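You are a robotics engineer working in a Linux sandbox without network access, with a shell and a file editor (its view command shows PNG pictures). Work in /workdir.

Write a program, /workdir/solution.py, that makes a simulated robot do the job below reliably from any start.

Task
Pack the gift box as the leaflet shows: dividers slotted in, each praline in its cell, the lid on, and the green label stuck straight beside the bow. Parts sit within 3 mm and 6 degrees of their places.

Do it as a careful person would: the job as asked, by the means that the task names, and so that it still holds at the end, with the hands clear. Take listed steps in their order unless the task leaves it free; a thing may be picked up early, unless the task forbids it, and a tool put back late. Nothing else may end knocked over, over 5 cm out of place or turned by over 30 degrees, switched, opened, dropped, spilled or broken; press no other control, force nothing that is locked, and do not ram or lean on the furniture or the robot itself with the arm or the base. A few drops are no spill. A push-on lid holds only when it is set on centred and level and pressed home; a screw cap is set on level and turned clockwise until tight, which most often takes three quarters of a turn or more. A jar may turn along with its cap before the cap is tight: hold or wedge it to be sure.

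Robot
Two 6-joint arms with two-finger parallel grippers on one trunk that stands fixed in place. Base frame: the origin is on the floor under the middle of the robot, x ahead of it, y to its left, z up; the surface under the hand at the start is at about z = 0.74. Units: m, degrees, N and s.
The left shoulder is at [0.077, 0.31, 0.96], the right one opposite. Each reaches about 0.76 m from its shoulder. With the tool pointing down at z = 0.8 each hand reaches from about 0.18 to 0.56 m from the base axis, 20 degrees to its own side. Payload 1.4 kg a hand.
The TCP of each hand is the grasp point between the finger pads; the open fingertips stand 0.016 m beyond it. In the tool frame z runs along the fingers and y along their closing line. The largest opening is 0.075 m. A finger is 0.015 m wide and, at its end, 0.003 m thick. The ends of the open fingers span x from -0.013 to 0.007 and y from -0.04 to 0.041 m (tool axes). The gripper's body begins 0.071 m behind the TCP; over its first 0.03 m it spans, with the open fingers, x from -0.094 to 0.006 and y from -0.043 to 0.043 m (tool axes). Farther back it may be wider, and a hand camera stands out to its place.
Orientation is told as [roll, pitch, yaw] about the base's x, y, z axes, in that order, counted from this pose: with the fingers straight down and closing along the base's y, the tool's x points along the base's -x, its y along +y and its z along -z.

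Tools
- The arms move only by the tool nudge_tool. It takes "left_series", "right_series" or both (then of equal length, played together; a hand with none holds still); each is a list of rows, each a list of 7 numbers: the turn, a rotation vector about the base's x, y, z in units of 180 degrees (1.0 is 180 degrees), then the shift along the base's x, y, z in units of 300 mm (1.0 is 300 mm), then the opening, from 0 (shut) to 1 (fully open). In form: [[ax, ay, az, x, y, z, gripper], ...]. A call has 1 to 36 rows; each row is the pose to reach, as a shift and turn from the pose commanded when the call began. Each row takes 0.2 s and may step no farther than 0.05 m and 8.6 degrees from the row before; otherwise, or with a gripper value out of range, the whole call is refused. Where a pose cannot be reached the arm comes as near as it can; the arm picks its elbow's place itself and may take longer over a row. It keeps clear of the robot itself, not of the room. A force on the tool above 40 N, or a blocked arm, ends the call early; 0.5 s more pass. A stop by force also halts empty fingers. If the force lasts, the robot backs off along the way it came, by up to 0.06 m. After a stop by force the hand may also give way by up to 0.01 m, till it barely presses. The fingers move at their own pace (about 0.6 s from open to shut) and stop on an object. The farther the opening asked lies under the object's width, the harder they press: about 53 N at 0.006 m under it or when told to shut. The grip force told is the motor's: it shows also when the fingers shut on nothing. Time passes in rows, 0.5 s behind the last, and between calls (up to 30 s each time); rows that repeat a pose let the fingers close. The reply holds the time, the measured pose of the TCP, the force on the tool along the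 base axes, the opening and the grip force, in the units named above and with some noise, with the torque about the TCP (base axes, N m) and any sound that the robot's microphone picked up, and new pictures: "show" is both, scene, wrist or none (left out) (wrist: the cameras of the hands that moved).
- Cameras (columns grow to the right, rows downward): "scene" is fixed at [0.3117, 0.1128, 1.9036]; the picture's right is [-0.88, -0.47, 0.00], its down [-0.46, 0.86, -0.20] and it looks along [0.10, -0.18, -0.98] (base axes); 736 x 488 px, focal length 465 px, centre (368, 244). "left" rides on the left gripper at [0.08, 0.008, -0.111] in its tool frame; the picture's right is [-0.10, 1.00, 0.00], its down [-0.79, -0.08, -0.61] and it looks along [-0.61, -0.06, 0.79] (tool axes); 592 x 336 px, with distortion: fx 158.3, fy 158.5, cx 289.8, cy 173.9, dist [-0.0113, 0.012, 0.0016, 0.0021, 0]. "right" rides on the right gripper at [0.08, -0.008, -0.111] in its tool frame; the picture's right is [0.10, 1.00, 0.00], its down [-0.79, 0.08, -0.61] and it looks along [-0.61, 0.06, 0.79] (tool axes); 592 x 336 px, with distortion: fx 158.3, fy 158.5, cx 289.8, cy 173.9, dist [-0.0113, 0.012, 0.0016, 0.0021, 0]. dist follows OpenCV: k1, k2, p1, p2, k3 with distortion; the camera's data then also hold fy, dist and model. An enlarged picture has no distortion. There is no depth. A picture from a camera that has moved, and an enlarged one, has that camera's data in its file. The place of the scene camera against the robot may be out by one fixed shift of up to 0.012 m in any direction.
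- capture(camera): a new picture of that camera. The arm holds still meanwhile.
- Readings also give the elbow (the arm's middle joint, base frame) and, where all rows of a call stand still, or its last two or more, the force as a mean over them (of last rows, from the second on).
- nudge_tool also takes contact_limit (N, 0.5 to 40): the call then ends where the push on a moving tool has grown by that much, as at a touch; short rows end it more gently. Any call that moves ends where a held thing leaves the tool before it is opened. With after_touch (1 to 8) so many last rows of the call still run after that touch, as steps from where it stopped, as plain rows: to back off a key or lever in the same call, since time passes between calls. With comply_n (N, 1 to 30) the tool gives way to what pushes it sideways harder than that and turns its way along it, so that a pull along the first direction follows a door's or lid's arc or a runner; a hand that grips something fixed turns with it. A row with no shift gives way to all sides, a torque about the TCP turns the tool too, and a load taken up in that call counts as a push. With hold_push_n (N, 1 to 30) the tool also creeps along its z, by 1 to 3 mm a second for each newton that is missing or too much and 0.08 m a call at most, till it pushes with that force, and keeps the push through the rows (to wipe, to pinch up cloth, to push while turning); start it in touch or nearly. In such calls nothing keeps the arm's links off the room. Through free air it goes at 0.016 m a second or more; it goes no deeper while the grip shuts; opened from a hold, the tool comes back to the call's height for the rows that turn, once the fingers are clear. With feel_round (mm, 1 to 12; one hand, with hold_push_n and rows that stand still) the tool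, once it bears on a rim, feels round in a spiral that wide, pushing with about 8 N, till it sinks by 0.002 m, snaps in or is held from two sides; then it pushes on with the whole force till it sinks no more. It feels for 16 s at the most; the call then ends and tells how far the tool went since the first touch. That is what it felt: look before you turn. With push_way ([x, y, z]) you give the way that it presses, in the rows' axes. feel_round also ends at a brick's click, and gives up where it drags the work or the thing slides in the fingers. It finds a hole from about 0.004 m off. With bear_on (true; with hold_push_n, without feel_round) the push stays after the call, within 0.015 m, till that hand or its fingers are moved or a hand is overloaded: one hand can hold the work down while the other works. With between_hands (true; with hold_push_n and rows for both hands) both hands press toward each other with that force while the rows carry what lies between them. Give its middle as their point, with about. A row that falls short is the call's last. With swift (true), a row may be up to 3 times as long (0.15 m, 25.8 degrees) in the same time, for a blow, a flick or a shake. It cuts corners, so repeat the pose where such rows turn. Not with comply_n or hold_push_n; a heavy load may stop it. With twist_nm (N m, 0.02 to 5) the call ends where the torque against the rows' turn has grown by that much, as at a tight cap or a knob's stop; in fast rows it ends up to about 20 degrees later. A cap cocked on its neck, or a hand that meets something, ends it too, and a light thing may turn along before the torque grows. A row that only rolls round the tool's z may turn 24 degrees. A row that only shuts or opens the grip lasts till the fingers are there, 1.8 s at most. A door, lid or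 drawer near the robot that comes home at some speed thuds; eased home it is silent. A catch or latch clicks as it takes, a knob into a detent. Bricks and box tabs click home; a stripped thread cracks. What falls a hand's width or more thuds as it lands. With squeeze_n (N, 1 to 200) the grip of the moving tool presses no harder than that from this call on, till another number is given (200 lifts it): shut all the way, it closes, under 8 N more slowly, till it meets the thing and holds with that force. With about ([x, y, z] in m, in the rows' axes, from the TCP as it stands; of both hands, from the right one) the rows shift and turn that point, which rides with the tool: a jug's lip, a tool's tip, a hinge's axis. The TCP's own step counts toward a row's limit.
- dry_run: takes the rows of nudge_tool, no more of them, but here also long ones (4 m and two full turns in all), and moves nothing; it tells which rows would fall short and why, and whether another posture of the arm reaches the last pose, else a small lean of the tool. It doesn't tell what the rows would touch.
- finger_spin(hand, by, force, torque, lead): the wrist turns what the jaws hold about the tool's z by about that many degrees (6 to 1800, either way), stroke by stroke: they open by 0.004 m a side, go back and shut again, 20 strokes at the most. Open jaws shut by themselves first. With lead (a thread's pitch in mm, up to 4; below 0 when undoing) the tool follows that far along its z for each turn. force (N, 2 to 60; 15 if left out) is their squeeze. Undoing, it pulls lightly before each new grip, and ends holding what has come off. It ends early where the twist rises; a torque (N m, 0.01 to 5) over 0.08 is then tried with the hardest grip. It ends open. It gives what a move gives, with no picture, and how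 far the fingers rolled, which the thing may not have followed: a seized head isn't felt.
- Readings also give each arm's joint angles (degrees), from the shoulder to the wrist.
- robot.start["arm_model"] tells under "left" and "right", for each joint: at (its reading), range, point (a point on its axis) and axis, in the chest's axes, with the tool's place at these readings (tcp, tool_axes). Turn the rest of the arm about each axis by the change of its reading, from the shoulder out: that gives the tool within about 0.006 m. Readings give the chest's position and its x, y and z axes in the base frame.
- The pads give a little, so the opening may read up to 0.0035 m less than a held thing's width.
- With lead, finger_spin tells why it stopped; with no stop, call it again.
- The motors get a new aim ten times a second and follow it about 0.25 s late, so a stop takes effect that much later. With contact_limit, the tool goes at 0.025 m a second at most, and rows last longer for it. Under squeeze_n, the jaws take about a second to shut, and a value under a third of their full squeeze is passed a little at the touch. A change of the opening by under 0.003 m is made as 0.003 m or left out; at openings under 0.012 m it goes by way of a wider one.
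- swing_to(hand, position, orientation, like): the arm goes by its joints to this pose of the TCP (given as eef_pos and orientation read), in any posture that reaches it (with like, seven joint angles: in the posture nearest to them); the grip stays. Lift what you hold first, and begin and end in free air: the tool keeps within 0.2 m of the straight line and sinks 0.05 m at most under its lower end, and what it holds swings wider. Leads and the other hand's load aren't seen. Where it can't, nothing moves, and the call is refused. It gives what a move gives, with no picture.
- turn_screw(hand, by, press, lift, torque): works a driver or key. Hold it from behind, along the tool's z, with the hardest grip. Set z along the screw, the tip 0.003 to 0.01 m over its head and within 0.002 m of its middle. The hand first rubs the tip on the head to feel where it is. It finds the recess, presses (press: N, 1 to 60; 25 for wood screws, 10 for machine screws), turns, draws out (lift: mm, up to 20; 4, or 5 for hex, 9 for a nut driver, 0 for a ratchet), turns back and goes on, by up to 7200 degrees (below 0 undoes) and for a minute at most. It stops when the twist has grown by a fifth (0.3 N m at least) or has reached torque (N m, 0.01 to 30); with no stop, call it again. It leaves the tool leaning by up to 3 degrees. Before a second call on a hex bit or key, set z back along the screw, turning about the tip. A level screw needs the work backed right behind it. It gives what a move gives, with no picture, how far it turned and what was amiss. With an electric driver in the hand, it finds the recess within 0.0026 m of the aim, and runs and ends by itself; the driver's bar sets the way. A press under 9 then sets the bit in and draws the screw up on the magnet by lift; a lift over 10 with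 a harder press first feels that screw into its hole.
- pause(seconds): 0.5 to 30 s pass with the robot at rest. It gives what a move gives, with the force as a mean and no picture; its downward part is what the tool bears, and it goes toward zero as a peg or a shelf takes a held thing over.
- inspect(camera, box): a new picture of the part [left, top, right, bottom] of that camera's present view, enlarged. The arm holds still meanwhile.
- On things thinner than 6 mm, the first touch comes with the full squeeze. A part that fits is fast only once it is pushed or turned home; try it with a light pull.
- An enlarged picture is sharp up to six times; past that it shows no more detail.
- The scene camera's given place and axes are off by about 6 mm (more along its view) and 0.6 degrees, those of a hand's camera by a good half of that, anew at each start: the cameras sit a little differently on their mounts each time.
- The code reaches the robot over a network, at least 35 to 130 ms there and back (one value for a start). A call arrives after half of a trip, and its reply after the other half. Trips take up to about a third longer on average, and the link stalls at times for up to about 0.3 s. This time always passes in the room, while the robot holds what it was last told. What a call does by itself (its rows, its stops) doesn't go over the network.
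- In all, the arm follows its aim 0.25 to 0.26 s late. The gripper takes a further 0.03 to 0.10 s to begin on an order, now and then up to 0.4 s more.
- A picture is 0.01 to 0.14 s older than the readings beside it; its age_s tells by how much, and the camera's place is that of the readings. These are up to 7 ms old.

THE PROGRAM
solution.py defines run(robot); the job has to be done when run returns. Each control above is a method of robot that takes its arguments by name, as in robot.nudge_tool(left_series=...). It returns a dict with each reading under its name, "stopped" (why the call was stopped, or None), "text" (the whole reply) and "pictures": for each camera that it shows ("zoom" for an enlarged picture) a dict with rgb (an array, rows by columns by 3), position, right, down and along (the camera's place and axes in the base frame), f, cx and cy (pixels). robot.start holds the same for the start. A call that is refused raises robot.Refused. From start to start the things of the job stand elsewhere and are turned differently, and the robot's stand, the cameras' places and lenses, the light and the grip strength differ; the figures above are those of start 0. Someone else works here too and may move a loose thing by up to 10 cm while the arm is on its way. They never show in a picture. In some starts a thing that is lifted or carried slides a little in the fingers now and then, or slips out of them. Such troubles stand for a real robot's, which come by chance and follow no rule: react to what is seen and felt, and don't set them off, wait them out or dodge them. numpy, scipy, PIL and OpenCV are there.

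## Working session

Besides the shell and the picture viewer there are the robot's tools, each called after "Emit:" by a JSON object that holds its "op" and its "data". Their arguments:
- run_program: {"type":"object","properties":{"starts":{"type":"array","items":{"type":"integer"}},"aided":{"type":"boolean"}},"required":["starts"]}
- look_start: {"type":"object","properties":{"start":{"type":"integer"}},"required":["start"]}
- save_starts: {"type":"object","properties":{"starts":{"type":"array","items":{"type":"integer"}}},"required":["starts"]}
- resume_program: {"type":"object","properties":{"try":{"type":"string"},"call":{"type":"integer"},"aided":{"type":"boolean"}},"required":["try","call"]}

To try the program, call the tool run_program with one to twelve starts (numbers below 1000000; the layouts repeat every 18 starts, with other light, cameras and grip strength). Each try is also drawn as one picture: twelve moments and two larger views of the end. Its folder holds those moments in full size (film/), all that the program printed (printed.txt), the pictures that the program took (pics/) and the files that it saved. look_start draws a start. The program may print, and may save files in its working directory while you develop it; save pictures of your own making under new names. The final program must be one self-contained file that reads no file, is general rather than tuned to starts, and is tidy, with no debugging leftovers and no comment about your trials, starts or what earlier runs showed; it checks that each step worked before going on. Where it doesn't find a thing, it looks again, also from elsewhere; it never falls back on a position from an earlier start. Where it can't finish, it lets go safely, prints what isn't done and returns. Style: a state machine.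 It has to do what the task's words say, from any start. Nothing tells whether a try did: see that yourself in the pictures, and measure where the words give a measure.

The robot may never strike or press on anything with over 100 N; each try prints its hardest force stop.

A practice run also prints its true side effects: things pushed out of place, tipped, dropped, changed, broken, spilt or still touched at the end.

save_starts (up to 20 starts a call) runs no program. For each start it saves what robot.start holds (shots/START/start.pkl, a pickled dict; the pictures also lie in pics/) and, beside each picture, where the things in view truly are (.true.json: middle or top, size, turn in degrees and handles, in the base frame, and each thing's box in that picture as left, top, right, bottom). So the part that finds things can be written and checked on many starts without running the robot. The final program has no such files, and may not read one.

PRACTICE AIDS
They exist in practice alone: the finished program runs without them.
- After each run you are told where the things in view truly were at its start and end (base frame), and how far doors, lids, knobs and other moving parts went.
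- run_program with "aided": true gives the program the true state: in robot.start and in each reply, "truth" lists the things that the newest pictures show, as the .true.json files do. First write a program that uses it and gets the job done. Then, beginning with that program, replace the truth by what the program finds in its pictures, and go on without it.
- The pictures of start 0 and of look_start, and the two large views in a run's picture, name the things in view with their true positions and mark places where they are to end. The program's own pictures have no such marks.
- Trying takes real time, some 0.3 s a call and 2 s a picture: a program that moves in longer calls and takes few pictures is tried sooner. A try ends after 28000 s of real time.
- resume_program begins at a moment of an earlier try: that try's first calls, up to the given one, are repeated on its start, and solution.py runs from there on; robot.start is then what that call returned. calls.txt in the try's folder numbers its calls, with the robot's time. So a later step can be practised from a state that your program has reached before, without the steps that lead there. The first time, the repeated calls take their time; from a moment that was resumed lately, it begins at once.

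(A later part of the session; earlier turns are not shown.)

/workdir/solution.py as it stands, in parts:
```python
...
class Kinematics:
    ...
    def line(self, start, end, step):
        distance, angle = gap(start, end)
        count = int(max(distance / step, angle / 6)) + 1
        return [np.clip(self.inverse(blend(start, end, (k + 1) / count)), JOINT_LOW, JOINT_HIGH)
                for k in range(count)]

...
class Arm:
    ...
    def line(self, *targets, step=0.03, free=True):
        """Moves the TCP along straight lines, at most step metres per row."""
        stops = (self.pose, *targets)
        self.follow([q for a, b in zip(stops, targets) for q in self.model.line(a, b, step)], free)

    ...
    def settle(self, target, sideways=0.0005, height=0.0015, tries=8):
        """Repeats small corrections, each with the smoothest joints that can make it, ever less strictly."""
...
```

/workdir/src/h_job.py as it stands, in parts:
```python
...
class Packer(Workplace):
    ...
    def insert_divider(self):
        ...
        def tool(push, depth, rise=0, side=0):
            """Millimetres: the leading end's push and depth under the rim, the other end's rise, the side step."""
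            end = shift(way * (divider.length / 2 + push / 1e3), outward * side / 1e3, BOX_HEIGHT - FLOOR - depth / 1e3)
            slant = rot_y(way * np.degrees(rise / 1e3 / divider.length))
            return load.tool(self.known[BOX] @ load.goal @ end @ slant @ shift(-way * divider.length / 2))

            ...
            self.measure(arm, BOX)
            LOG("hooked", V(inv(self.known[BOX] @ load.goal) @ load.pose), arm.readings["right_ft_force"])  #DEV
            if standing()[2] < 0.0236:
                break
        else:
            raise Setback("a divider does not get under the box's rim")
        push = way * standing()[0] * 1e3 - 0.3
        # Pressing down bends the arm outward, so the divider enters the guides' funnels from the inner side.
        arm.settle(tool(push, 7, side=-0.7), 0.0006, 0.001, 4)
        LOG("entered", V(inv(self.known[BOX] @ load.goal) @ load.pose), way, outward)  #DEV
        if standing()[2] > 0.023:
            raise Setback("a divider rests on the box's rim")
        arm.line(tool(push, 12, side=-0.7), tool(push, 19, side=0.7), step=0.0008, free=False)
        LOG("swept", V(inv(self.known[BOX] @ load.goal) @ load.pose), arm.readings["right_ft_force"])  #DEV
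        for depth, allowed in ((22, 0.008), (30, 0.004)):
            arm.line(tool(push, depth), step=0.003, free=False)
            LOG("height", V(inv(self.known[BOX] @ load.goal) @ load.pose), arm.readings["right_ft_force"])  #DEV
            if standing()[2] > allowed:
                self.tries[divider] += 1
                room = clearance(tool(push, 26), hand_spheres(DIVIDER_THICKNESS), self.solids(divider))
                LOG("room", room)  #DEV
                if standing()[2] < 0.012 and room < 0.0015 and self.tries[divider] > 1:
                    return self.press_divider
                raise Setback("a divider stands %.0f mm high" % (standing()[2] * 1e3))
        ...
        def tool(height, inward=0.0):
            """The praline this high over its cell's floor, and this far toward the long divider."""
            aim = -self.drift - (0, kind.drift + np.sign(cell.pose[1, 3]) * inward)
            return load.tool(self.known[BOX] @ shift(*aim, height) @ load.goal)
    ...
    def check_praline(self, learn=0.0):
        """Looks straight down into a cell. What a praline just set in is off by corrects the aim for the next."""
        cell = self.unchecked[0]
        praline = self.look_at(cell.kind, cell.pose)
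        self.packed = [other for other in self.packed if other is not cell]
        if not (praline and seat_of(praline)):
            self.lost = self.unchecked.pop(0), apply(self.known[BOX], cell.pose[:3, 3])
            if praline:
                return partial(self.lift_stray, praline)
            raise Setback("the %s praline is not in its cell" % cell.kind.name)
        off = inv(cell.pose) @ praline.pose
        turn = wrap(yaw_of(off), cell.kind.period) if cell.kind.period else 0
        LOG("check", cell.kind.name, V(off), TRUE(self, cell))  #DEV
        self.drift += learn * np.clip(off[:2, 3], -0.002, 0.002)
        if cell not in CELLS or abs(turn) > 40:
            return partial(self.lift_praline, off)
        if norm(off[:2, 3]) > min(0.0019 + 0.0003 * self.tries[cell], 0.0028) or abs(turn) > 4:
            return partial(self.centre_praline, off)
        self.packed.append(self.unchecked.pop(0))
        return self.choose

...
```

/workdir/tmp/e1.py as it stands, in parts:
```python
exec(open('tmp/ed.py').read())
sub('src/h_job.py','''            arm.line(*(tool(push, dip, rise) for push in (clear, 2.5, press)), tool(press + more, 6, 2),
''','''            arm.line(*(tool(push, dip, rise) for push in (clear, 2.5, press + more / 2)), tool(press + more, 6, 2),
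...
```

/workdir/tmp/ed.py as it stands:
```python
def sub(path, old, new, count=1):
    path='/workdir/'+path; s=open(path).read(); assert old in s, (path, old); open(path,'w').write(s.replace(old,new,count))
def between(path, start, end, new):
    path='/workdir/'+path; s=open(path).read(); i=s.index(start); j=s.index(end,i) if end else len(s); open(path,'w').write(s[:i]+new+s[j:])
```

```bash
cd /workdir; python - <<'E'
exec(open('tmp/ed.py').read())
sub('src/h_job.py','''        arm.settle(tool(push, 7, side=-0.7), 0.0006, 0.001, 4)''','''        # If it has missed them twice, it tries further to either side.
        side = (0, 0, 1.2, -1.2)[self.tries[divider] % 4]
        arm.settle(tool(push, 7, side=side - 0.7), 0.0006, 0.001, 4)''')
sub('src/h_job.py','''arm.line(tool(push, 12, side=-0.7), tool(push, 19, side=0.7), step=0.0008, free=False)''','''arm.line(tool(push, 12, side=side - 0.7), tool(push, 19, side=side + 0.7), step=0.0008, free=False)''')
sub('src/h_job.py','''            arm.line(tool(push, depth), step=0.003, free=False)''','''            arm.line(tool(push, depth, side=side), step=0.003, free=False)''')
sub('src/h_job.py','min(0.0019 + 0.0003 * self.tries[cell], 0.0028)','min(0.0017 + 0.0003 * self.tries[cell], 0.0027)')
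E
./build.sh; cp solution.py keep/dev_089.py; ./build.sh final; cat build.sh; wc solution.py; awk 'length>120' solution.py | head; grep -n "DEV\|LOG\|TRACE\|pickle\|open(\|TRUE\|SCENE\|truth" solution.py | head; python -m pyflakes solution.py 2>&1 | head; python -m pycodestyle --max-line-length=120 solution.py 2>&1 | head; sed -n 1,135p solution.py
```

```text
#!/bin/bash
# build.sh [exp.py ...] = dev build ; build.sh final = clean build
cd /workdir
if [ "$1" = final ]; then cat src/*.py | grep -v '#DEV$' | grep -v '^#MASKS' > solution.py; else cat src/*.py dev/trace.py $@ > solution.py; fi
python3 -m py_compile solution.py && rm -rf __pycache__
  2247  13846 115306 solution.py
python3.13: No module named pyflakes
python3.13: No module named pycodestyle
"""Packs the praline gift box: dividers, pralines, lid and label, in the leaflet's order.

The hand cameras find everything and steer every grasp and placement: edge models of the parts
are fitted to enlarged pictures. The right hand packs; the left one fetches and brings the label.
Poses are 4x4 matrices in the base frame; lengths are in metres, angles in degrees.
"""
import math
from collections import Counter
from contextlib import suppress
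from dataclasses import dataclass, field
from functools import cached_property, lru_cache, partial
from itertools import product

import cv2
import numpy as np
from numpy.linalg import inv, norm
from scipy.optimize import least_squares

# ---------------------------------------------------------------------------- geometry

UP = np.array([0.0, 0.0, 1.0])


def pose(position=(0, 0, 0), turn=(0, 0, 0)):
    """A pose from its position and its rotation vector."""
    angle = math.hypot(*turn)
    x, y, z = (float(part) / (angle or 1) for part in turn)
    c, s = math.cos(math.radians(angle)), math.sin(math.radians(angle))
    k = 1 - c
    return np.array([(c + k * x * x, k * x * y - s * z, k * x * z + s * y, position[0]),
                     (k * x * y + s * z, c + k * y * y, k * y * z - s * x, position[1]),
                     (k * x * z - s * y, k * y * z + s * x, c + k * z * z, position[2]),
                     (0, 0, 0, 1)])


def rotation_vector(frame):
    return np.degrees(cv2.Rodrigues(np.ascontiguousarray(frame[:3, :3]))[0].ravel())


def shift(x=0.0, y=0.0, z=0.0):
    return pose((x, y, z))


def rot_x(angle):
    return pose(turn=(angle, 0, 0))


def rot_y(angle):
    return pose(turn=(0, angle, 0))


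def rot_z(angle):
    return pose(turn=(0, 0, angle))


def at(position, frame):
    """The frame's orientation at another position."""
    moved = frame.copy()
    moved[:3, 3] = position
    return moved


def apply(frame, points):
    return np.asarray(points, float) @ frame[:3, :3].T + frame[:3, 3]


def heading(vector):
    return math.degrees(math.atan2(vector[1], vector[0]))


def yaw_of(frame):
    return heading(frame[:3, 0])


def tilt_of(frame):
    return heading((frame[2, 2], norm(frame[:2, 2])))


def level(frame):
    return pose(frame[:3, 3], UP * yaw_of(frame))


def raised(frame, by):
    return shift(z=by) @ frame


def wrap(angle, period=360.0):
    return (angle + period / 2) % period - period / 2


def unit(vector):
    return vector / (norm(vector, axis=-1, keepdims=True) + 1e-12)


def gap(a, b):
    """Distance and angle between two poses."""
    return norm(a[:3, 3] - b[:3, 3]), norm(rotation_vector(b @ inv(a)))


def blend(a, b, share):
    turned = pose(turn=share * rotation_vector(b @ inv(a))) @ a
    return at(a[:3, 3] + share * (b[:3, 3] - a[:3, 3]), turned)


def ramp(value, low, high):
    return np.clip((value - low) / (high - low), 0, 1)


class Setback(Exception):
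    """A step did not work out; the state machine looks again and retries it."""


# ---------------------------------------------------------------------------- the arms

FINGERS_DOWN = rot_y(180)
FULL_OPENING, LEAST_OPENING = 0.075, 0.0035
FINGERTIP = 0.016
# A finger's cross-sections along the tool's z: (z, x of its slanted edge, thickness).
FINGER_SECTIONS = np.array([(FINGERTIP, -0.005, 0.003), (-0.009, -0.029, 0.008),
                            (-0.03, -0.052, 0.017), (-0.068, -0.094, 0.027)])
UPPER_ARM, FOREARM, WRIST = 0.264, (0.245, 0.06), 0.074
WRIST_TO_TCP = shift(0.1663, 0, -0.044) @ rot_y(90)
TCP_TO_WRIST = inv(WRIST_TO_TCP)
JOINT_LOW = np.array([-148, -88, 22, -88, 2, -118.0])
JOINT_HIGH = np.array([173, 118, 175, 88, 178, 118.0])
COMFORT = np.array([20, 20, 40, 20, 20, 20.0])
FRICTION_BAND = np.array([0.3, 1.15, 0.75, 0.62, 0.65, 0.6])
ALL_BUT_ELBOW, SMOOTH_JOINTS = [0, 1, 3, 4, 5], [0, 3, 4, 5]


class Kinematics:
    """Closed-form model of one arm; side is 1 for the left and -1 for the right one."""

    def __init__(self, side, displacement=0.0):
        self.side = side
```

```bash
cd /workdir; cat > tmp/lint.py <<'E'
import ast,re,builtins,symtable
from collections import Counter
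s=open('/workdir/solution.py').read(); t=ast.parse(s); words=Counter(re.findall(r'\w+',s))
for n in ast.walk(t):
    if isinstance(n,(ast.FunctionDef,ast.ClassDef)) and words[n.name]<2 and not n.name.startswith('__'): print('unused def',n.name)
    if isinstance(n,(ast.Import,ast.ImportFrom)):
        for a in n.names:
            if words[a.asname or a.name]<2: print('unused import',a.name)
    if isinstance(n,ast.FunctionDef):
        st={x.id for x in ast.walk(n) if isinstance(x,ast.Name) and isinstance(x.ctx,ast.Store)}|{a.arg for a in n.args.args}
        ld={x.id for x in ast.walk(n) if isinstance(x,ast.Name) and isinstance(x.ctx,ast.Load)}
        for v in st-ld-{'_','self'}:
            if not v.startswith('_'): print('unused local',n.name,v)
top=set()
for n in t.body:
    if isinstance(n,ast.Assign):
        for x in ast.walk(n):
            if isinstance(x,ast.Name) and isinstance(x.ctx,ast.Store) and x.id.isupper() and words[x.id]<2: print('unused const',x.id)
T=symtable.symtable(s,'s','exec'); top={x.get_name() for x in T.get_symbols() if x.is_assigned() or x.is_imported() or x.is_namespace()}
def walk(tb):
    for x in tb.get_symbols():
        if x.is_global() and x.is_referenced() and x.get_name() not in top and not hasattr(builtins,x.get_name()): print('undefined',tb.get_name(),x.get_name())
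    for c in tb.get_children(): walk(c)
walk(T)
for c in re.findall(r'^    "(\w+)": \(\(',s,re.M):
    if words[c]<2: print('unused colour',c)
for a in set(re.findall(r'self\.(\w+)',s)):
    if words[a]<2: print('attr',a)
print(len(re.findall(r'\n\n\n\n',s)),len(re.findall(r' +\n',s)),len(re.findall(r'\n\n\n    ',s)))
E
python tmp/lint.py; grep -n "^ *#" solution.py | grep -v -- "-----" | cut -c1-150; grep -n "print(" solution.py; sed -n '/def press_label/,$p' solution.py
```

```text
unused def run
undefined top image
undefined top frame
undefined top radius
undefined top points
0 0 0
118:# A finger's cross-sections along the tool's z: (z, x of its slanted edge, thickness).
360:# Ranges of log(red / green), log(blue / green), lightness against the picture's bright parts and log(red / blue).
782:# From a lean of less than this a praline falls back onto its foot.
920:# The leaflet's back row from left to right, then its front row; places are in the box's frame.
1088:# Where on the table the cameras are aimed, in this order, to search for each thing.
1180:            # The farther the arm reaches out, the more it sags on its way.
1227:        # An end shows as several lines side by side, so the fit also begins a little to either side.
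1335:# The fingers draw the label back by this much as they leave it.
1337:# The height of the label's far edge if it did not bend, how far short of its place, and the error to stop at.
1648:        # The arm drifts outward as it lowers the other end. If that end lands on the rim, it pushes further.
1658:        # Pressing down bends the arm outward, so the divider enters the guides' funnels from the inner side.
1659:        # If it has missed them twice, it tries further to either side.
1943:            # Small readings are half noise.
1947:        # The joints' play keeps the praline a little on the side that it came from.
1952:        # A wider opening would wedge the fingers in the cell.
1981:        # The end walls are higher than the dividers and leave the fingers less room.
1984:        # If a fingertip lands on a divider, the hand tries again a little to either side.
1989:            # The fingers get to an exact opening only from a much wider one.
2110:        # The label is too thin to be felt: it counts as held until a camera tells otherwise.
2113:            # The label is wedged askew between the fingers, and a hard squeeze would shoot it out.
1053:def footprint(thing, frame=np.eye(4), step=0.02):
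1173:            spheres = np.vstack([spheres, footprint(self.load.thing, self.load.held)])
1477:                        + crowding(clearance(frame, footprint(load.thing), solids[1:]), 0.02), "set the part down")
1517:        place = cheapest(places, lambda frame: 3 * crowding(clearance(frame, footprint(BOX), obstacles), 0.05)
1602:                    + crowding(clearance(goal, footprint(RACK), solids), 0.02))
2226:            print("The label is stuck %.1f mm and %.0f degrees off its place." % (distance * 1e3, angle))
2241:                print("Giving up:", trouble)
2247:    print("Not done: " + ", ".join(undone) if undone else "The gift box is packed.")
    def press_label(self):
        self.park(self.left)
        self.watch_label()
        self.measure_package()
        for spot in (0.008, -0.008, -0.023):
            self.dab(spot)
        self.right.line(raised(self.right.pose, 0.03), step=0.008)
        return self.check_label

    def check_label(self):
        self.watch_label()
        view = self.measure_package()
        place = self.known[PACKAGE] @ self.label_place
        fit = track(view, label_edges, place, (0.005, 0.005, 0.002, 0.5, 0.5, 5), (30, 12, 6, 3, 2))
        distance, angle = gap(place, fit.pose)
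        if fit.share < LABEL.share:
            raise Setback("the label is not seen on the lid")
        if distance > 0.003 or angle > 6:
            print("The label is stuck %.1f mm and %.0f degrees off its place." % (distance * 1e3, angle))
        self.labelled = True
        return self.choose


def run(robot):
    job = Packer(robot)
    state, setbacks = job.start, Counter()
    while state:
        try:
            state = state()
        except (Setback, robot.Refused, np.linalg.LinAlgError) as trouble:
            stage = len(job.undone())
            setbacks[stage] += 1
            if setbacks[stage] == ATTEMPTS:
                print("Giving up:", trouble)
            if setbacks[stage] < ATTEMPTS:
                state = job.recover
            else:
                state = job.finish if setbacks[stage] < ATTEMPTS + 2 else None
    undone = [step if count == 1 else "%s (%d times)" % (step, count) for step, count in Counter(job.undone()).items()]
    print("Not done: " + ", ".join(undone) if undone else "The gift box is packed.")
```

```bash
cd /workdir && wc -l solution.py && ls dev && python3 -m py_compile solution.py && md5sum solution.py
```

```text
2247 solution.py
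base.py
c1.py
c2.py
c3.py
c4.py
c5.py
c6.py
c7.py
col.py
drop.py
e1.py
e10.py
e11.py
e2.py
e3.py
e4.py
e5.py
e6.py
e7.py
e8.py
e9.py
exp_cell.py
exp_div.py
exp_div2.py
exp_drop1.py
exp_peek.py
exp_pinch.py
f1.py
f2.py
g1.py
kin.py
l1.py
m1.py
mk.sh
off.py
p1.py
p2.py
p3.py
peek.py
pre.py
resume.old
sv.py
t1.py
t2.py
t3.py
t4.py
t5.py
trace.py
variants.txt
vis0.py
vis1.py
xlib.py
561bfd34290c3f40b4f537675ef424a7  solution.py
```

Emit:
{"op": "run_program", "data": {"starts": [574,575,576,577,578,580,581,582,583,584,585,586]}}

```text
start 574: the program ran to its end; ended at 1481 s after 744 calls; force stops 0; side effects: none; picture: runs/089_start574/film.png
truly, at the start (base frame, m): praline box middle [0.408, -0.129, 0.756], turned 69.0 degrees; long divider middle [0.616, -0.45, 0.752], turned -103.0 degrees; short divider middle [0.557, -0.334, 0.752], turned -13.0 degrees; short divider middle [0.546, -0.383, 0.752], turned -13.0 degrees; short divider middle [0.535, -0.432, 0.752], turned -13.0 degrees; short divider middle [0.524, -0.48, 0.752], turned -13.0 degrees; short divider middle [0.513, -0.529, 0.752], turned -13.0 degrees; dark dome praline middle [0.317, 0.089, 0.751], turned -177.0 degrees; dark dome praline middle [0.409, 0.109, 0.751], turned 171.0 degrees; white nut praline middle [0.634, 0.258, 0.752], turned 169.0 degrees; white nut praline middle [0.602, 0.208, 0.754], turned -90.0 degrees; square milk praline middle [0.474, 0.34, 0.75], turned -159.0 degrees; square milk praline middle [0.483, 0.228, 0.755], turned 82.0 degrees; pink fluted praline middle [0.545, 0.152, 0.756], turned -90.0 degrees; pink fluted praline middle [0.553, 0.067, 0.755], turned -29.0 degrees; green pistachio praline middle [0.602, 0.152, 0.755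], turned -90.0 degrees
truly, at the end (base frame, m): praline box middle [0.363, -0.159, 0.756], turned -30.0 degrees; long divider middle [0.363, -0.159, 0.753], turned 150.0 degrees; short divider middle [0.432, -0.198, 0.753], turned 60.0 degrees; short divider middle [0.397, -0.179, 0.753], turned 60.0 degrees; short divider middle [0.363, -0.159, 0.753], turned 60.0 degrees; short divider middle [0.33, -0.139, 0.753], turned 60.0 degrees; short divider middle [0.295, -0.12, 0.752], turned 60.0 degrees; dark dome praline middle [0.438, -0.224, 0.756], turned -178.0 degrees; dark dome praline middle [0.289, -0.094, 0.755], turned 157.0 degrees; white nut praline middle [0.324, -0.113, 0.754], turned 139.0 degrees; white nut praline middle [0.403, -0.204, 0.754], turned -119.0 degrees; square milk praline middle [0.371, -0.186, 0.755], turned 150.0 degrees; square milk praline middle [0.356, -0.132, 0.755], turned -30.0 degrees; pink fluted praline middle [0.336, -0.167, 0.755], turned -120.0 degrees; pink fluted praline middle [0.39, -0.152, 0.756], turned 14.0 degrees; green pistachio praline middle [0.303, -0.146, 0.755], turned -150.0 degrees
The gift box is packed.

start 575: the program ran to its end; ended at 1701 s after 835 calls; force stops 0; side effects: none; picture: runs/089_start575/film.png
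truly, at the start (base frame, m): praline box middle [0.411, -0.224, 0.756], turned 152.0 degrees; long divider middle [0.529, -0.532, 0.752], turned -107.0 degrees; short divider middle [0.48, -0.411, 0.752], turned -17.0 degrees; short divider middle [0.465, -0.459, 0.752], turned -17.0 degrees; short divider middle [0.45, -0.507, 0.752], turned -17.0 degrees; short divider middle [0.435, -0.555, 0.752], turned -17.0 degrees; short divider middle [0.42, -0.602, 0.752], turned -17.0 degrees; dark dome praline middle [0.466, 0.017, 0.755], turned -38.0 degrees; dark dome praline middle [0.418, -0.038, 0.751], turned -14.0 degrees; white nut praline middle [0.618, 0.151, 0.754], turned -94.0 degrees; white nut praline middle [0.619, 0.106, 0.754], turned 177.0 degrees; square milk praline middle [0.445, 0.292, 0.75], turned -12.0 degrees; square milk praline middle [0.372, 0.13, 0.75], turned 76.0 degrees; pink fluted praline middle [0.554, 0.041, 0.756], turned -94.0 degrees; pink fluted praline middle [0.527, -0.027, 0.756], turned -74.0 degrees; green pistachio praline middle [0.611, 0.037, 0.755], turned -94.0 degrees
truly, at the end (base frame, m): praline box middle [0.365, -0.162, 0.756], turned 146.0 degrees; long divider middle [0.365, -0.162, 0.753], turned 146.0 degrees; short divider middle [0.43, -0.206, 0.753], turned 56.0 degrees; short divider middle [0.399, -0.184, 0.753], turned 56.0 degrees; short divider middle [0.366, -0.162, 0.753], turned 56.0 degrees; short divider middle [0.333, -0.14, 0.753], turned 56.0 degrees; short divider middle [0.301, -0.118, 0.752], turned 56.0 degrees; dark dome praline middle [0.295, -0.091, 0.755], turned -85.0 degrees; dark dome praline middle [0.435, -0.232, 0.756], turned -2.0 degrees; white nut praline middle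 [0.403, -0.211, 0.754], turned -95.0 degrees; white nut praline middle [0.328, -0.112, 0.754], turned 173.0 degrees; square milk praline middle [0.361, -0.136, 0.755], turned -34.0 degrees; square milk praline middle [0.372, -0.188, 0.755], turned -33.0 degrees; pink fluted praline middle [0.34, -0.167, 0.755], turned -102.0 degrees; pink fluted praline middle [0.393, -0.158, 0.756], turned -5.0 degrees; green pistachio praline middle [0.306, -0.146, 0.755], turned -94.0 degrees
The gift box is packed.

start 576: the program ran to its end; ended at 1419 s after 697 calls; force stops 0; side effects: none; picture: runs/089_start576/film.png
truly, at the start (base frame, m): praline box middle [0.352, -0.109, 0.756], turned -53.0 degrees; long divider middle [0.544, -0.491, 0.752], turned -93.0 degrees; short divider middle [0.467, -0.386, 0.752], turned -3.0 degrees; short divider middle [0.464, -0.436, 0.752], turned -3.0 degrees; short divider middle [0.461, -0.486, 0.752], turned -3.0 degrees; short divider middle [0.458, -0.536, 0.752], turned -3.0 degrees; short divider middle [0.455, -0.586, 0.752], turned -3.0 degrees; dark dome praline middle [0.376, 0.103, 0.751], turned 37.0 degrees; dark dome praline middle [0.525, 0.045, 0.756], turned -93.0 degrees; white nut praline middle [0.628, 0.233, 0.754], turned 90.0 degrees; white nut praline middle [0.66, 0.162, 0.754], turned 39.0 degrees; square milk praline middle [0.435, 0.242, 0.75], turned 81.0 degrees; square milk praline middle [0.324, 0.145, 0.75], turned -130.0 degrees; pink fluted praline middle [0.582, 0.065, 0.756], turned 94.0 degrees; pink fluted praline middle [0.529, -0.089, 0.752], turned -64.0 degrees; green pistachio praline middle [0.642, 0.096, 0.755], turned -93.0 degrees
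truly, at the end (base frame, m): praline box middle [0.364, -0.16, 0.756], turned -32.0 degrees; long divider middle [0.364, -0.16, 0.753], turned 148.0 degrees; short divider middle [0.431, -0.201, 0.753], turned 58.0 degrees; short divider middle [0.397, -0.18, 0.753], turned 58.0 degrees; short divider middle [0.363, -0.16, 0.753], turned 58.0 degrees; short divider middle [0.331, -0.139, 0.753], turned 58.0 degrees; short divider middle [0.297, -0.119, 0.752], turned 58.0 degrees; dark dome praline middle [0.436, -0.227, 0.756], turned 22.0 degrees; dark dome praline middle [0.291, -0.091, 0.755], turned -110.0 degrees; white nut praline middle [0.404, -0.208, 0.754], turned 59.0 degrees; white nut praline middle [0.325, -0.112, 0.754], turned 8.0 degrees; square milk praline middle [0.357, -0.133, 0.755], turned -32.0 degrees; square milk praline middle [0.37, -0.185, 0.755], turned 149.0 degrees; pink fluted praline middle [0.391, -0.153, 0.756], turned 79.0 degrees; pink fluted praline middle [0.336, -0.166, 0.755], turned -34.0 degrees; green pistachio praline middle [0.304, -0.145, 0.755], turned -152.0 degrees
The gift box is packed.

start 577: the program ran to its end; ended at 1590 s after 791 calls; force stops 0; side effects: gb label is still touched; picture: runs/089_start577/film.png
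truly, at the start (base frame, m): praline box middle [0.471, -0.16, 0.756], turned -101.0 degrees; long divider middle [0.596, -0.452, 0.752], turned -70.0 degrees; short divider middle [0.484, -0.386, 0.752], turned 20.0 degrees; short divider middle [0.501, -0.433, 0.752], turned 20.0 degrees; short divider middle [0.517, -0.48, 0.752], turned 20.0 degrees; short divider middle [0.534, -0.527, 0.752], turned 20.0 degrees; short divider middle [0.551, -0.574, 0.752], turned 20.0 degrees; dark dome praline middle [0.472, 0.08, 0.756], turned -135.0 degrees; dark dome praline middle [0.29, -0.074, 0.751], turned 72.0 degrees; white nut praline middle [0.61, 0.2, 0.754], turned -92.0 degrees; white nut praline middle [0.613, 0.155, 0.754], turned 115.0 degrees; square milk praline middle [0.326, 0.325, 0.75], turned -8.0 degrees; square milk praline middle [0.379, 0.106, 0.75], turned -80.0 degrees; pink fluted praline middle [0.549, 0.088, 0.756], turned -92.0 degrees; pink fluted praline middle [0.554, 0.017, 0.756], turned -124.0 degrees; green pistachio praline middle [0.606, 0.086, 0.755], turned -92.0 degrees
truly, at the end (base frame, m): praline box middle [0.353, -0.214, 0.756], turned 160.0 degrees; long divider middle [0.353, -0.213, 0.753], turned -20.0 degrees; short divider middle [0.426, -0.24, 0.753], turned 70.0 degrees; short divider middle [0.39, -0.227, 0.753], turned 70.0 degrees; short divider middle [0.353, -0.214, 0.753], turned 70.0 degrees; short divider middle [0.317, -0.2, 0.753], turned 70.0 degrees; short divider middle [0.28, -0.187, 0.752], turned 70.0 degrees; dark dome praline middle [0.269, -0.162, 0.755], turned -141.0 degrees; dark dome praline middle [0.437, -0.265, 0.756], turned 82.0 degrees; white nut praline middle [0.401, -0.251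, 0.754], turned -83.0 degrees; white nut praline middle [0.306, -0.175, 0.753], turned 95.0 degrees; square milk praline middle [0.364, -0.239, 0.755], turned -20.0 degrees; square milk praline middle [0.341, -0.188, 0.755], turned 160.0 degrees; pink fluted praline middle [0.328, -0.226, 0.755], turned -97.0 degrees; pink fluted praline middle [0.378, -0.203, 0.756], turned -129.0 degrees; green pistachio praline middle [0.292, -0.212, 0.755], turned -140.0 degrees
Giving up: the lid does not sit right
Not done: stick the label on

start 578: the program ran to its end; ended at 1617 s after 831 calls; force stops 0; side effects: none; picture: runs/089_start578/film.png
truly, at the start (base frame, m): praline box middle [0.491, -0.157, 0.756], turned -99.0 degrees; long divider middle [0.539, -0.466, 0.752], turned -107.0 degrees; short divider middle [0.489, -0.346, 0.752], turned -17.0 degrees; short divider middle [0.474, -0.394, 0.752], turned -17.0 degrees; short divider middle [0.46, -0.441, 0.752], turned -17.0 degrees; short divider middle [0.445, -0.489, 0.752], turned -17.0 degrees; short divider middle [0.43, -0.537, 0.752], turned -17.0 degrees; dark dome praline middle [0.434, 0.109, 0.751], turned 94.0 degrees; dark dome praline middle [0.526, 0.072, 0.756], turned 143.0 degrees; white nut praline middle [0.721, 0.277, 0.749], turned 19.0 degrees; white nut praline middle [0.768, 0.198, 0.749], turned 100.0 degrees; square milk praline middle [0.635, 0.284, 0.75], turned 56.0 degrees; square milk praline middle [0.549, 0.162, 0.755], turned -99.0 degrees; pink fluted praline middle [0.577, 0.103, 0.756], turned -123.0 degrees; pink fluted praline middle [0.595, 0.044, 0.756], turned -90.0 degrees; green pistachio praline middle [0.652, 0.102, 0.755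], turned -90.0 degrees
truly, at the end (base frame, m): praline box middle [0.379, -0.151, 0.756], turned 152.0 degrees; long divider middle [0.379, -0.151, 0.753], turned 152.0 degrees; short divider middle [0.449, -0.187, 0.753], turned 62.0 degrees; short divider middle [0.414, -0.17, 0.753], turned 62.0 degrees; short divider middle [0.38, -0.151, 0.753], turned 62.0 degrees; short divider middle [0.345, -0.134, 0.752], turned 62.0 degrees; short divider middle [0.31, -0.115, 0.752], turned 62.0 degrees; dark dome praline middle [0.456, -0.212, 0.756], turned 82.0 degrees; dark dome praline middle [0.303, -0.09, 0.755], turned 129.0 degrees; white nut praline middle [0.421, -0.194, 0.754], turned -22.0 degrees; white nut praline middle [0.768, 0.198, 0.749], turned 100.0 degrees; square milk praline middle [0.378, -0.125, 0.755], turned -28.0 degrees; square milk praline middle [0.388, -0.177, 0.755], turned 152.0 degrees; pink fluted praline middle [0.353, -0.16, 0.755], turned -136.0 degrees; pink fluted praline middle [0.406, -0.143, 0.756], turned -103.0 degrees; green pistachio praline middle [0.319, -0.143, 0.755], turned -147.0 degrees
Giving up: the square milk praline does not stay in the middle of its cell
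Not done: pack a square milk praline, pack a white nut praline, put the lid on, stick the label on

start 580: the program ran to its end; ended at 1586 s after 757 calls; force stops 0; side effects: none; picture: runs/089_start580/film.png
truly, at the start (base frame, m): praline box middle [0.536, -0.131, 0.756], turned 92.0 degrees; long divider middle [0.512, -0.485, 0.752], turned -114.0 degrees; short divider middle [0.477, -0.36, 0.752], turned -24.0 degrees; short divider middle [0.457, -0.406, 0.752], turned -24.0 degrees; short divider middle [0.436, -0.451, 0.752], turned -24.0 degrees; short divider middle [0.416, -0.497, 0.752], turned -24.0 degrees; short divider middle [0.396, -0.543, 0.752], turned -24.0 degrees; dark dome praline middle [0.415, 0.138, 0.751], turned 0.0 degrees; dark dome praline middle [0.433, -0.02, 0.751], turned -58.0 degrees; white nut praline middle [0.789, 0.172, 0.749], turned -41.0 degrees; white nut praline middle [0.66, 0.181, 0.754], turned 38.0 degrees; square milk praline middle [0.418, 0.275, 0.75], turned 101.0 degrees; square milk praline middle [0.52, 0.194, 0.755], turned -121.0 degrees; pink fluted praline middle [0.595, 0.102, 0.756], turned -90.0 degrees; pink fluted praline middle [0.595, 0.045, 0.756], turned -90.0 degrees; green pistachio praline middle [0.715, 0.138, 0.75], turned -19.0 degrees
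truly, at the end (base frame, m): praline box middle [0.367, -0.161, 0.756], turned -31.0 degrees; long divider middle [0.367, -0.162, 0.753], turned -31.0 degrees; short divider middle [0.435, -0.201, 0.753], turned 59.0 degrees; short divider middle [0.401, -0.181, 0.753], turned 59.0 degrees; short divider middle [0.367, -0.162, 0.753], turned 59.0 degrees; short divider middle [0.333, -0.141, 0.752], turned 59.0 degrees; short divider middle [0.3, -0.121, 0.752], turned 59.0 degrees; dark dome praline middle [0.439, -0.227, 0.756], turned -16.0 degrees; dark dome praline middle [0.292, -0.095, 0.755], turned -44.0 degrees; white nut praline middle [0.325, -0.115, 0.753], turned -100.0 degrees; white nut praline middle [0.406, -0.207, 0.754], turned 8.0 degrees; square milk praline middle [0.373, -0.187, 0.755], turned -31.0 degrees; square milk praline middle [0.361, -0.134, 0.755], turned 149.0 degrees; pink fluted praline middle [0.338, -0.168, 0.755], turned -109.0 degrees; pink fluted praline middle [0.393, -0.155, 0.756], turned -105.0 degrees; green pistachio praline middle [0.426, -0.174, 0.755], turned -91.0 degrees
The gift box is packed.

start 581: the program ran to its end; ended at 1629 s after 827 calls; force stops 0; side effects: none; picture: runs/089_start581/film.png
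truly, at the start (base frame, m): praline box middle [0.384, -0.087, 0.756], turned -54.0 degrees; long divider middle [0.59, -0.403, 0.752], turned -97.0 degrees; short divider middle [0.52, -0.293, 0.752], turned -7.0 degrees; short divider middle [0.514, -0.343, 0.752], turned -7.0 degrees; short divider middle [0.507, -0.392, 0.752], turned -7.0 degrees; short divider middle [0.501, -0.442, 0.752], turned -7.0 degrees; short divider middle [0.495, -0.492, 0.752], turned -7.0 degrees; dark dome praline middle [0.441, 0.136, 0.755], turned -135.0 degrees; dark dome praline middle [0.448, 0.07, 0.756], turned 31.0 degrees; white nut praline middle [0.589, 0.252, 0.754], turned -92.0 degrees; white nut praline middle [0.696, 0.16, 0.749], turned -82.0 degrees; square milk praline middle [0.454, 0.277, 0.755], turned -34.0 degrees; square milk praline middle [0.473, 0.2, 0.755], turned -92.0 degrees; pink fluted praline middle [0.527, 0.14, 0.756], turned -92.0 degrees; pink fluted praline middle [0.533, 0.051, 0.754], turned -13.0 degrees; green pistachio praline middle [0.609, 0.177, 0.755], turned 99.0 degrees
truly, at the end (base frame, m): praline box middle [0.351, -0.143, 0.756], turned -20.0 degrees; long divider middle [0.351, -0.143, 0.753], turned 161.0 degrees; short divider middle [0.425, -0.168, 0.753], turned 70.0 degrees; short divider middle [0.389, -0.156, 0.753], turned 70.0 degrees; short divider middle [0.351, -0.143, 0.753], turned 70.0 degrees; short divider middle [0.314, -0.13, 0.753], turned 71.0 degrees; short divider middle [0.277, -0.117, 0.752], turned 70.0 degrees; dark dome praline middle [0.436, -0.194, 0.756], turned 177.0 degrees; dark dome praline middle [0.267, -0.093, 0.755], turned -3.0 degrees; white nut praline middle [0.401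, -0.18, 0.754], turned -142.0 degrees; white nut praline middle [0.303, -0.105, 0.753], turned -102.0 degrees; square milk praline middle [0.364, -0.169, 0.755], turned -19.0 degrees; square milk praline middle [0.34, -0.118, 0.755], turned 160.0 degrees; pink fluted praline middle [0.327, -0.154, 0.755], turned -127.0 degrees; pink fluted praline middle [0.376, -0.13, 0.756], turned -17.0 degrees; green pistachio praline middle [0.289, -0.141, 0.755], turned 40.0 degrees
The gift box is packed.

start 582: the program ran to its end; ended at 1680 s after 853 calls; force stops 0; side effects: none; picture: runs/089_start582/film.png
truly, at the start (base frame, m): praline box middle [0.467, -0.151, 0.756], turned -87.0 degrees; long divider middle [0.557, -0.431, 0.752], turned -83.0 degrees; short divider middle [0.462, -0.342, 0.752], turned 7.0 degrees; short divider middle [0.468, -0.391, 0.752], turned 7.0 degrees; short divider middle [0.474, -0.441, 0.752], turned 7.0 degrees; short divider middle [0.481, -0.491, 0.752], turned 7.0 degrees; short divider middle [0.487, -0.54, 0.752], turned 7.0 degrees; dark dome praline middle [0.385, 0.026, 0.751], turned 27.0 degrees; dark dome praline middle [0.385, -0.047, 0.751], turned -76.0 degrees; white nut praline middle [0.641, 0.244, 0.752], turned -64.0 degrees; white nut praline middle [0.622, 0.176, 0.754], turned 150.0 degrees; square milk praline middle [0.311, 0.191, 0.75], turned -114.0 degrees; square milk praline middle [0.416, 0.15, 0.75], turned 179.0 degrees; pink fluted praline middle [0.548, 0.113, 0.756], turned -90.0 degrees; pink fluted praline middle [0.565, 0.039, 0.756], turned -68.0 degrees; green pistachio praline middle [0.641, 0.123, 0.753], turned 49.0 degrees
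truly, at the end (base frame, m): praline box middle [0.365, -0.162, 0.756], turned 149.0 degrees; long divider middle [0.365, -0.162, 0.753], turned 149.0 degrees; short divider middle [0.432, -0.203, 0.753], turned 59.0 degrees; short divider middle [0.399, -0.183, 0.753], turned 59.0 degrees; short divider middle [0.365, -0.162, 0.753], turned 59.0 degrees; short divider middle [0.332, -0.142, 0.753], turned 59.0 degrees; short divider middle [0.299, -0.121, 0.752], turned 59.0 degrees; dark dome praline middle [0.293, -0.096, 0.755], turned 25.0 degrees; dark dome praline middle [0.438, -0.228, 0.756], turned -62.0 degrees; white nut praline middle [0.405, -0.208, 0.754], turned -93.0 degrees; white nut praline middle [0.326, -0.115, 0.754], turned 118.0 degrees; square milk praline middle [0.373, -0.189, 0.755], turned 149.0 degrees; square milk praline middle [0.359, -0.134, 0.755], turned 148.0 degrees; pink fluted praline middle [0.339, -0.169, 0.755], turned -105.0 degrees; pink fluted praline middle [0.392, -0.155, 0.756], turned -84.0 degrees; green pistachio praline middle [0.305, -0.148, 0.755], turned 28.0 degrees
The gift box is packed.

start 583: the program ran to its end; ended at 1587 s after 782 calls; force stops 0; side effects: none; picture: runs/089_start583/film.png
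truly, at the start (base frame, m): praline box middle [0.402, -0.07, 0.756], turned -23.0 degrees; long divider middle [0.667, -0.334, 0.752], turned -93.0 degrees; short divider middle [0.588, -0.23, 0.752], turned -3.0 degrees; short divider middle [0.586, -0.28, 0.752], turned -3.0 degrees; short divider middle [0.584, -0.33, 0.752], turned -3.0 degrees; short divider middle [0.581, -0.38, 0.752], turned -3.0 degrees; short divider middle [0.579, -0.43, 0.752], turned -3.0 degrees; dark dome praline middle [0.403, 0.257, 0.751], turned -135.0 degrees; dark dome praline middle [0.305, 0.164, 0.751], turned -17.0 degrees; white nut praline middle [0.684, 0.273, 0.749], turned -1.0 degrees; white nut praline middle [0.63, 0.253, 0.754], turned -4.0 degrees; square milk praline middle [0.416, 0.42, 0.75], turned -163.0 degrees; square milk praline middle [0.497, 0.29, 0.755], turned 1.0 degrees; pink fluted praline middle [0.555, 0.193, 0.756], turned -89.0 degrees; pink fluted praline middle [0.556, 0.136, 0.756], turned -89.0 degrees; green pistachio praline middle [0.645, 0.197, 0.753], turned -46.0 degrees
truly, at the end (base frame, m): praline box middle [0.352, -0.127, 0.756], turned -18.0 degrees; long divider middle [0.353, -0.127, 0.753], turned 161.0 degrees; short divider middle [0.427, -0.152, 0.753], turned 72.0 degrees; short divider middle [0.39, -0.139, 0.753], turned 71.0 degrees; short divider middle [0.352, -0.126, 0.753], turned 71.0 degrees; short divider middle [0.315, -0.114, 0.753], turned 72.0 degrees; short divider middle [0.278, -0.101, 0.752], turned 71.0 degrees; dark dome praline middle [0.266, -0.076, 0.755], turned -153.0 degrees; dark dome praline middle [0.438, -0.175, 0.756], turned -7.0 degrees; white nut praline middle [0.304, -0.09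, 0.753], turned -35.0 degrees; white nut praline middle [0.402, -0.163, 0.754], turned -23.0 degrees; square milk praline middle [0.365, -0.152, 0.755], turned 162.0 degrees; square milk praline middle [0.34, -0.102, 0.755], turned -19.0 degrees; pink fluted praline middle [0.327, -0.138, 0.755], turned -108.0 degrees; pink fluted praline middle [0.377, -0.115, 0.756], turned -93.0 degrees; green pistachio praline middle [0.414, -0.126, 0.755], turned -80.0 degrees
The gift box is packed.

start 584: the program ran to its end; ended at 1424 s after 698 calls; force stops 0; side effects: none; picture: runs/089_start584/film.png
truly, at the start (base frame, m): praline box middle [0.39, -0.141, 0.756], turned 58.0 degrees; long divider middle [0.587, -0.408, 0.752], turned -60.0 degrees; short divider middle [0.464, -0.364, 0.752], turned 30.0 degrees; short divider middle [0.49, -0.407, 0.752], turned 30.0 degrees; short divider middle [0.515, -0.45, 0.752], turned 30.0 degrees; short divider middle [0.54, -0.493, 0.752], turned 30.0 degrees; short divider middle [0.566, -0.536, 0.752], turned 30.0 degrees; dark dome praline middle [0.488, 0.151, 0.756], turned -90.0 degrees; dark dome praline middle [0.478, 0.096, 0.756], turned -87.0 degrees; white nut praline middle [0.666, 0.287, 0.749], turned 34.0 degrees; white nut praline middle [0.72, 0.213, 0.749], turned 92.0 degrees; square milk praline middle [0.466, 0.283, 0.755], turned -40.0 degrees; square milk praline middle [0.41, 0.111, 0.75], turned -170.0 degrees; pink fluted praline middle [0.577, 0.156, 0.756], turned 22.0 degrees; pink fluted praline middle [0.545, 0.094, 0.756], turned -90.0 degrees; green pistachio praline middle [0.692, 0.114, 0.75], turned 154.0 degrees
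truly, at the end (base frame, m): praline box middle [0.369, -0.161, 0.756], turned -31.0 degrees; long divider middle [0.37, -0.161, 0.753], turned -31.0 degrees; short divider middle [0.437, -0.201, 0.753], turned 59.0 degrees; short divider middle [0.403, -0.181, 0.753], turned 59.0 degrees; short divider middle [0.37, -0.161, 0.753], turned 59.0 degrees; short divider middle [0.336, -0.14, 0.753], turned 59.0 degrees; short divider middle [0.303, -0.121, 0.752], turned 59.0 degrees; dark dome praline middle [0.443, -0.227, 0.756], turned -106.0 degrees; dark dome praline middle [0.296, -0.094, 0.755], turned -105.0 degrees; white nut praline middle [0.409, -0.206, 0.754], turned -12.0 degrees; white nut praline middle [0.33, -0.113, 0.754], turned 61.0 degrees; square milk praline middle [0.375, -0.188, 0.755], turned -31.0 degrees; square milk praline middle [0.363, -0.134, 0.755], turned 149.0 degrees; pink fluted praline middle [0.397, -0.153, 0.756], turned -9.0 degrees; pink fluted praline middle [0.342, -0.168, 0.755], turned -107.0 degrees; green pistachio praline middle [0.43, -0.175, 0.755], turned 90.0 degrees
The gift box is packed.

start 585: the program ran to its end; ended at 1468 s after 711 calls; force stops 0; side effects: none; picture: runs/089_start585/film.png
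truly, at the start (base frame, m): praline box middle [0.469, -0.128, 0.756], turned -88.0 degrees; long divider middle [0.526, -0.449, 0.752], turned -100.0 degrees; short divider middle [0.461, -0.337, 0.752], turned -10.0 degrees; short divider middle [0.452, -0.386, 0.752], turned -10.0 degrees; short divider middle [0.444, -0.435, 0.752], turned -10.0 degrees; short divider middle [0.435, -0.484, 0.752], turned -10.0 degrees; short divider middle [0.427, -0.534, 0.752], turned -10.0 degrees; dark dome praline middle [0.397, 0.143, 0.756], turned -69.0 degrees; dark dome praline middle [0.402, 0.064, 0.756], turned 79.0 degrees; white nut praline middle [0.629, 0.145, 0.749], turned 20.0 degrees; white nut praline middle [0.64, 0.223, 0.749], turned 146.0 degrees; square milk praline middle [0.441, 0.232, 0.755], turned 40.0 degrees; square milk praline middle [0.417, 0.186, 0.755], turned -86.0 degrees; pink fluted praline middle [0.477, 0.133, 0.756], turned -86.0 degrees; pink fluted praline middle [0.513, 0.057, 0.756], turned -3.0 degrees; green pistachio praline middle [0.706, 0.194, 0.75], turned 143.0 degrees
truly, at the end (base frame, m): praline box middle [0.363, -0.153, 0.756], turned 149.0 degrees; long divider middle [0.363, -0.153, 0.753], turned 149.0 degrees; short divider middle [0.431, -0.193, 0.753], turned 59.0 degrees; short divider middle [0.397, -0.173, 0.753], turned 59.0 degrees; short divider middle [0.364, -0.153, 0.753], turned 59.0 degrees; short divider middle [0.33, -0.133, 0.753], turned 59.0 degrees; short divider middle [0.296, -0.113, 0.752], turned 59.0 degrees; dark dome praline middle [0.436, -0.219, 0.756], turned -87.0 degrees; dark dome praline middle [0.291, -0.088, 0.755], turned 77.0 degrees; white nut praline middle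 [0.324, -0.106, 0.754], turned -11.0 degrees; white nut praline middle [0.405, -0.201, 0.754], turned 115.0 degrees; square milk praline middle [0.357, -0.127, 0.755], turned -31.0 degrees; square milk praline middle [0.37, -0.18, 0.755], turned 149.0 degrees; pink fluted praline middle [0.337, -0.16, 0.755], turned -102.0 degrees; pink fluted praline middle [0.39, -0.147, 0.756], turned -20.0 degrees; green pistachio praline middle [0.423, -0.166, 0.755], turned 89.0 degrees
The gift box is packed.

start 586: the program ran to its end; ended at 1457 s after 715 calls; force stops 0; side effects: none; picture: runs/089_start586/film.png
truly, at the start (base frame, m): praline box middle [0.357, -0.073, 0.756], turned 38.0 degrees; long divider middle [0.538, -0.41, 0.752], turned -98.0 degrees; short divider middle [0.469, -0.299, 0.752], turned -8.0 degrees; short divider middle [0.462, -0.349, 0.752], turned -8.0 degrees; short divider middle [0.456, -0.398, 0.752], turned -8.0 degrees; short divider middle [0.449, -0.448, 0.752], turned -8.0 degrees; short divider middle [0.442, -0.497, 0.752], turned -8.0 degrees; dark dome praline middle [0.36, 0.11, 0.751], turned -29.0 degrees; dark dome praline middle [0.468, 0.091, 0.755], turned 167.0 degrees; white nut praline middle [0.684, 0.267, 0.749], turned -41.0 degrees; white nut praline middle [0.599, 0.24, 0.754], turned -10.0 degrees; square milk praline middle [0.396, 0.322, 0.75], turned 119.0 degrees; square milk praline middle [0.32, 0.232, 0.75], turned -22.0 degrees; pink fluted praline middle [0.554, 0.144, 0.756], turned -90.0 degrees; pink fluted praline middle [0.555, 0.087, 0.756], turned -90.0 degrees; green pistachio praline middle [0.609, 0.175, 0.755], turned 26.0 degrees
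truly, at the end (base frame, m): praline box middle [0.345, -0.141, 0.756], turned -20.0 degrees; long divider middle [0.345, -0.141, 0.753], turned 160.0 degrees; short divider middle [0.419, -0.167, 0.753], turned 70.0 degrees; short divider middle [0.382, -0.154, 0.753], turned 70.0 degrees; short divider middle [0.344, -0.141, 0.753], turned 70.0 degrees; short divider middle [0.308, -0.128, 0.753], turned 70.0 degrees; short divider middle [0.271, -0.114, 0.752], turned 70.0 degrees; dark dome praline middle [0.429, -0.192, 0.756], turned -33.0 degrees; dark dome praline middle [0.261, -0.09, 0.755], turned 132.0 degrees; white nut praline middle [0.297, -0.102, 0.753], turned -76.0 degrees; white nut praline middle [0.393, -0.178, 0.754], turned -29.0 degrees; square milk praline middle [0.333, -0.116, 0.755], turned -20.0 degrees; square milk praline middle [0.356, -0.167, 0.755], turned -20.0 degrees; pink fluted praline middle [0.319, -0.153, 0.755], turned -110.0 degrees; pink fluted praline middle [0.37, -0.128, 0.756], turned -94.0 degrees; green pistachio praline middle [0.283, -0.139, 0.755], turned -20.0 degrees
The gift box is packed.
```

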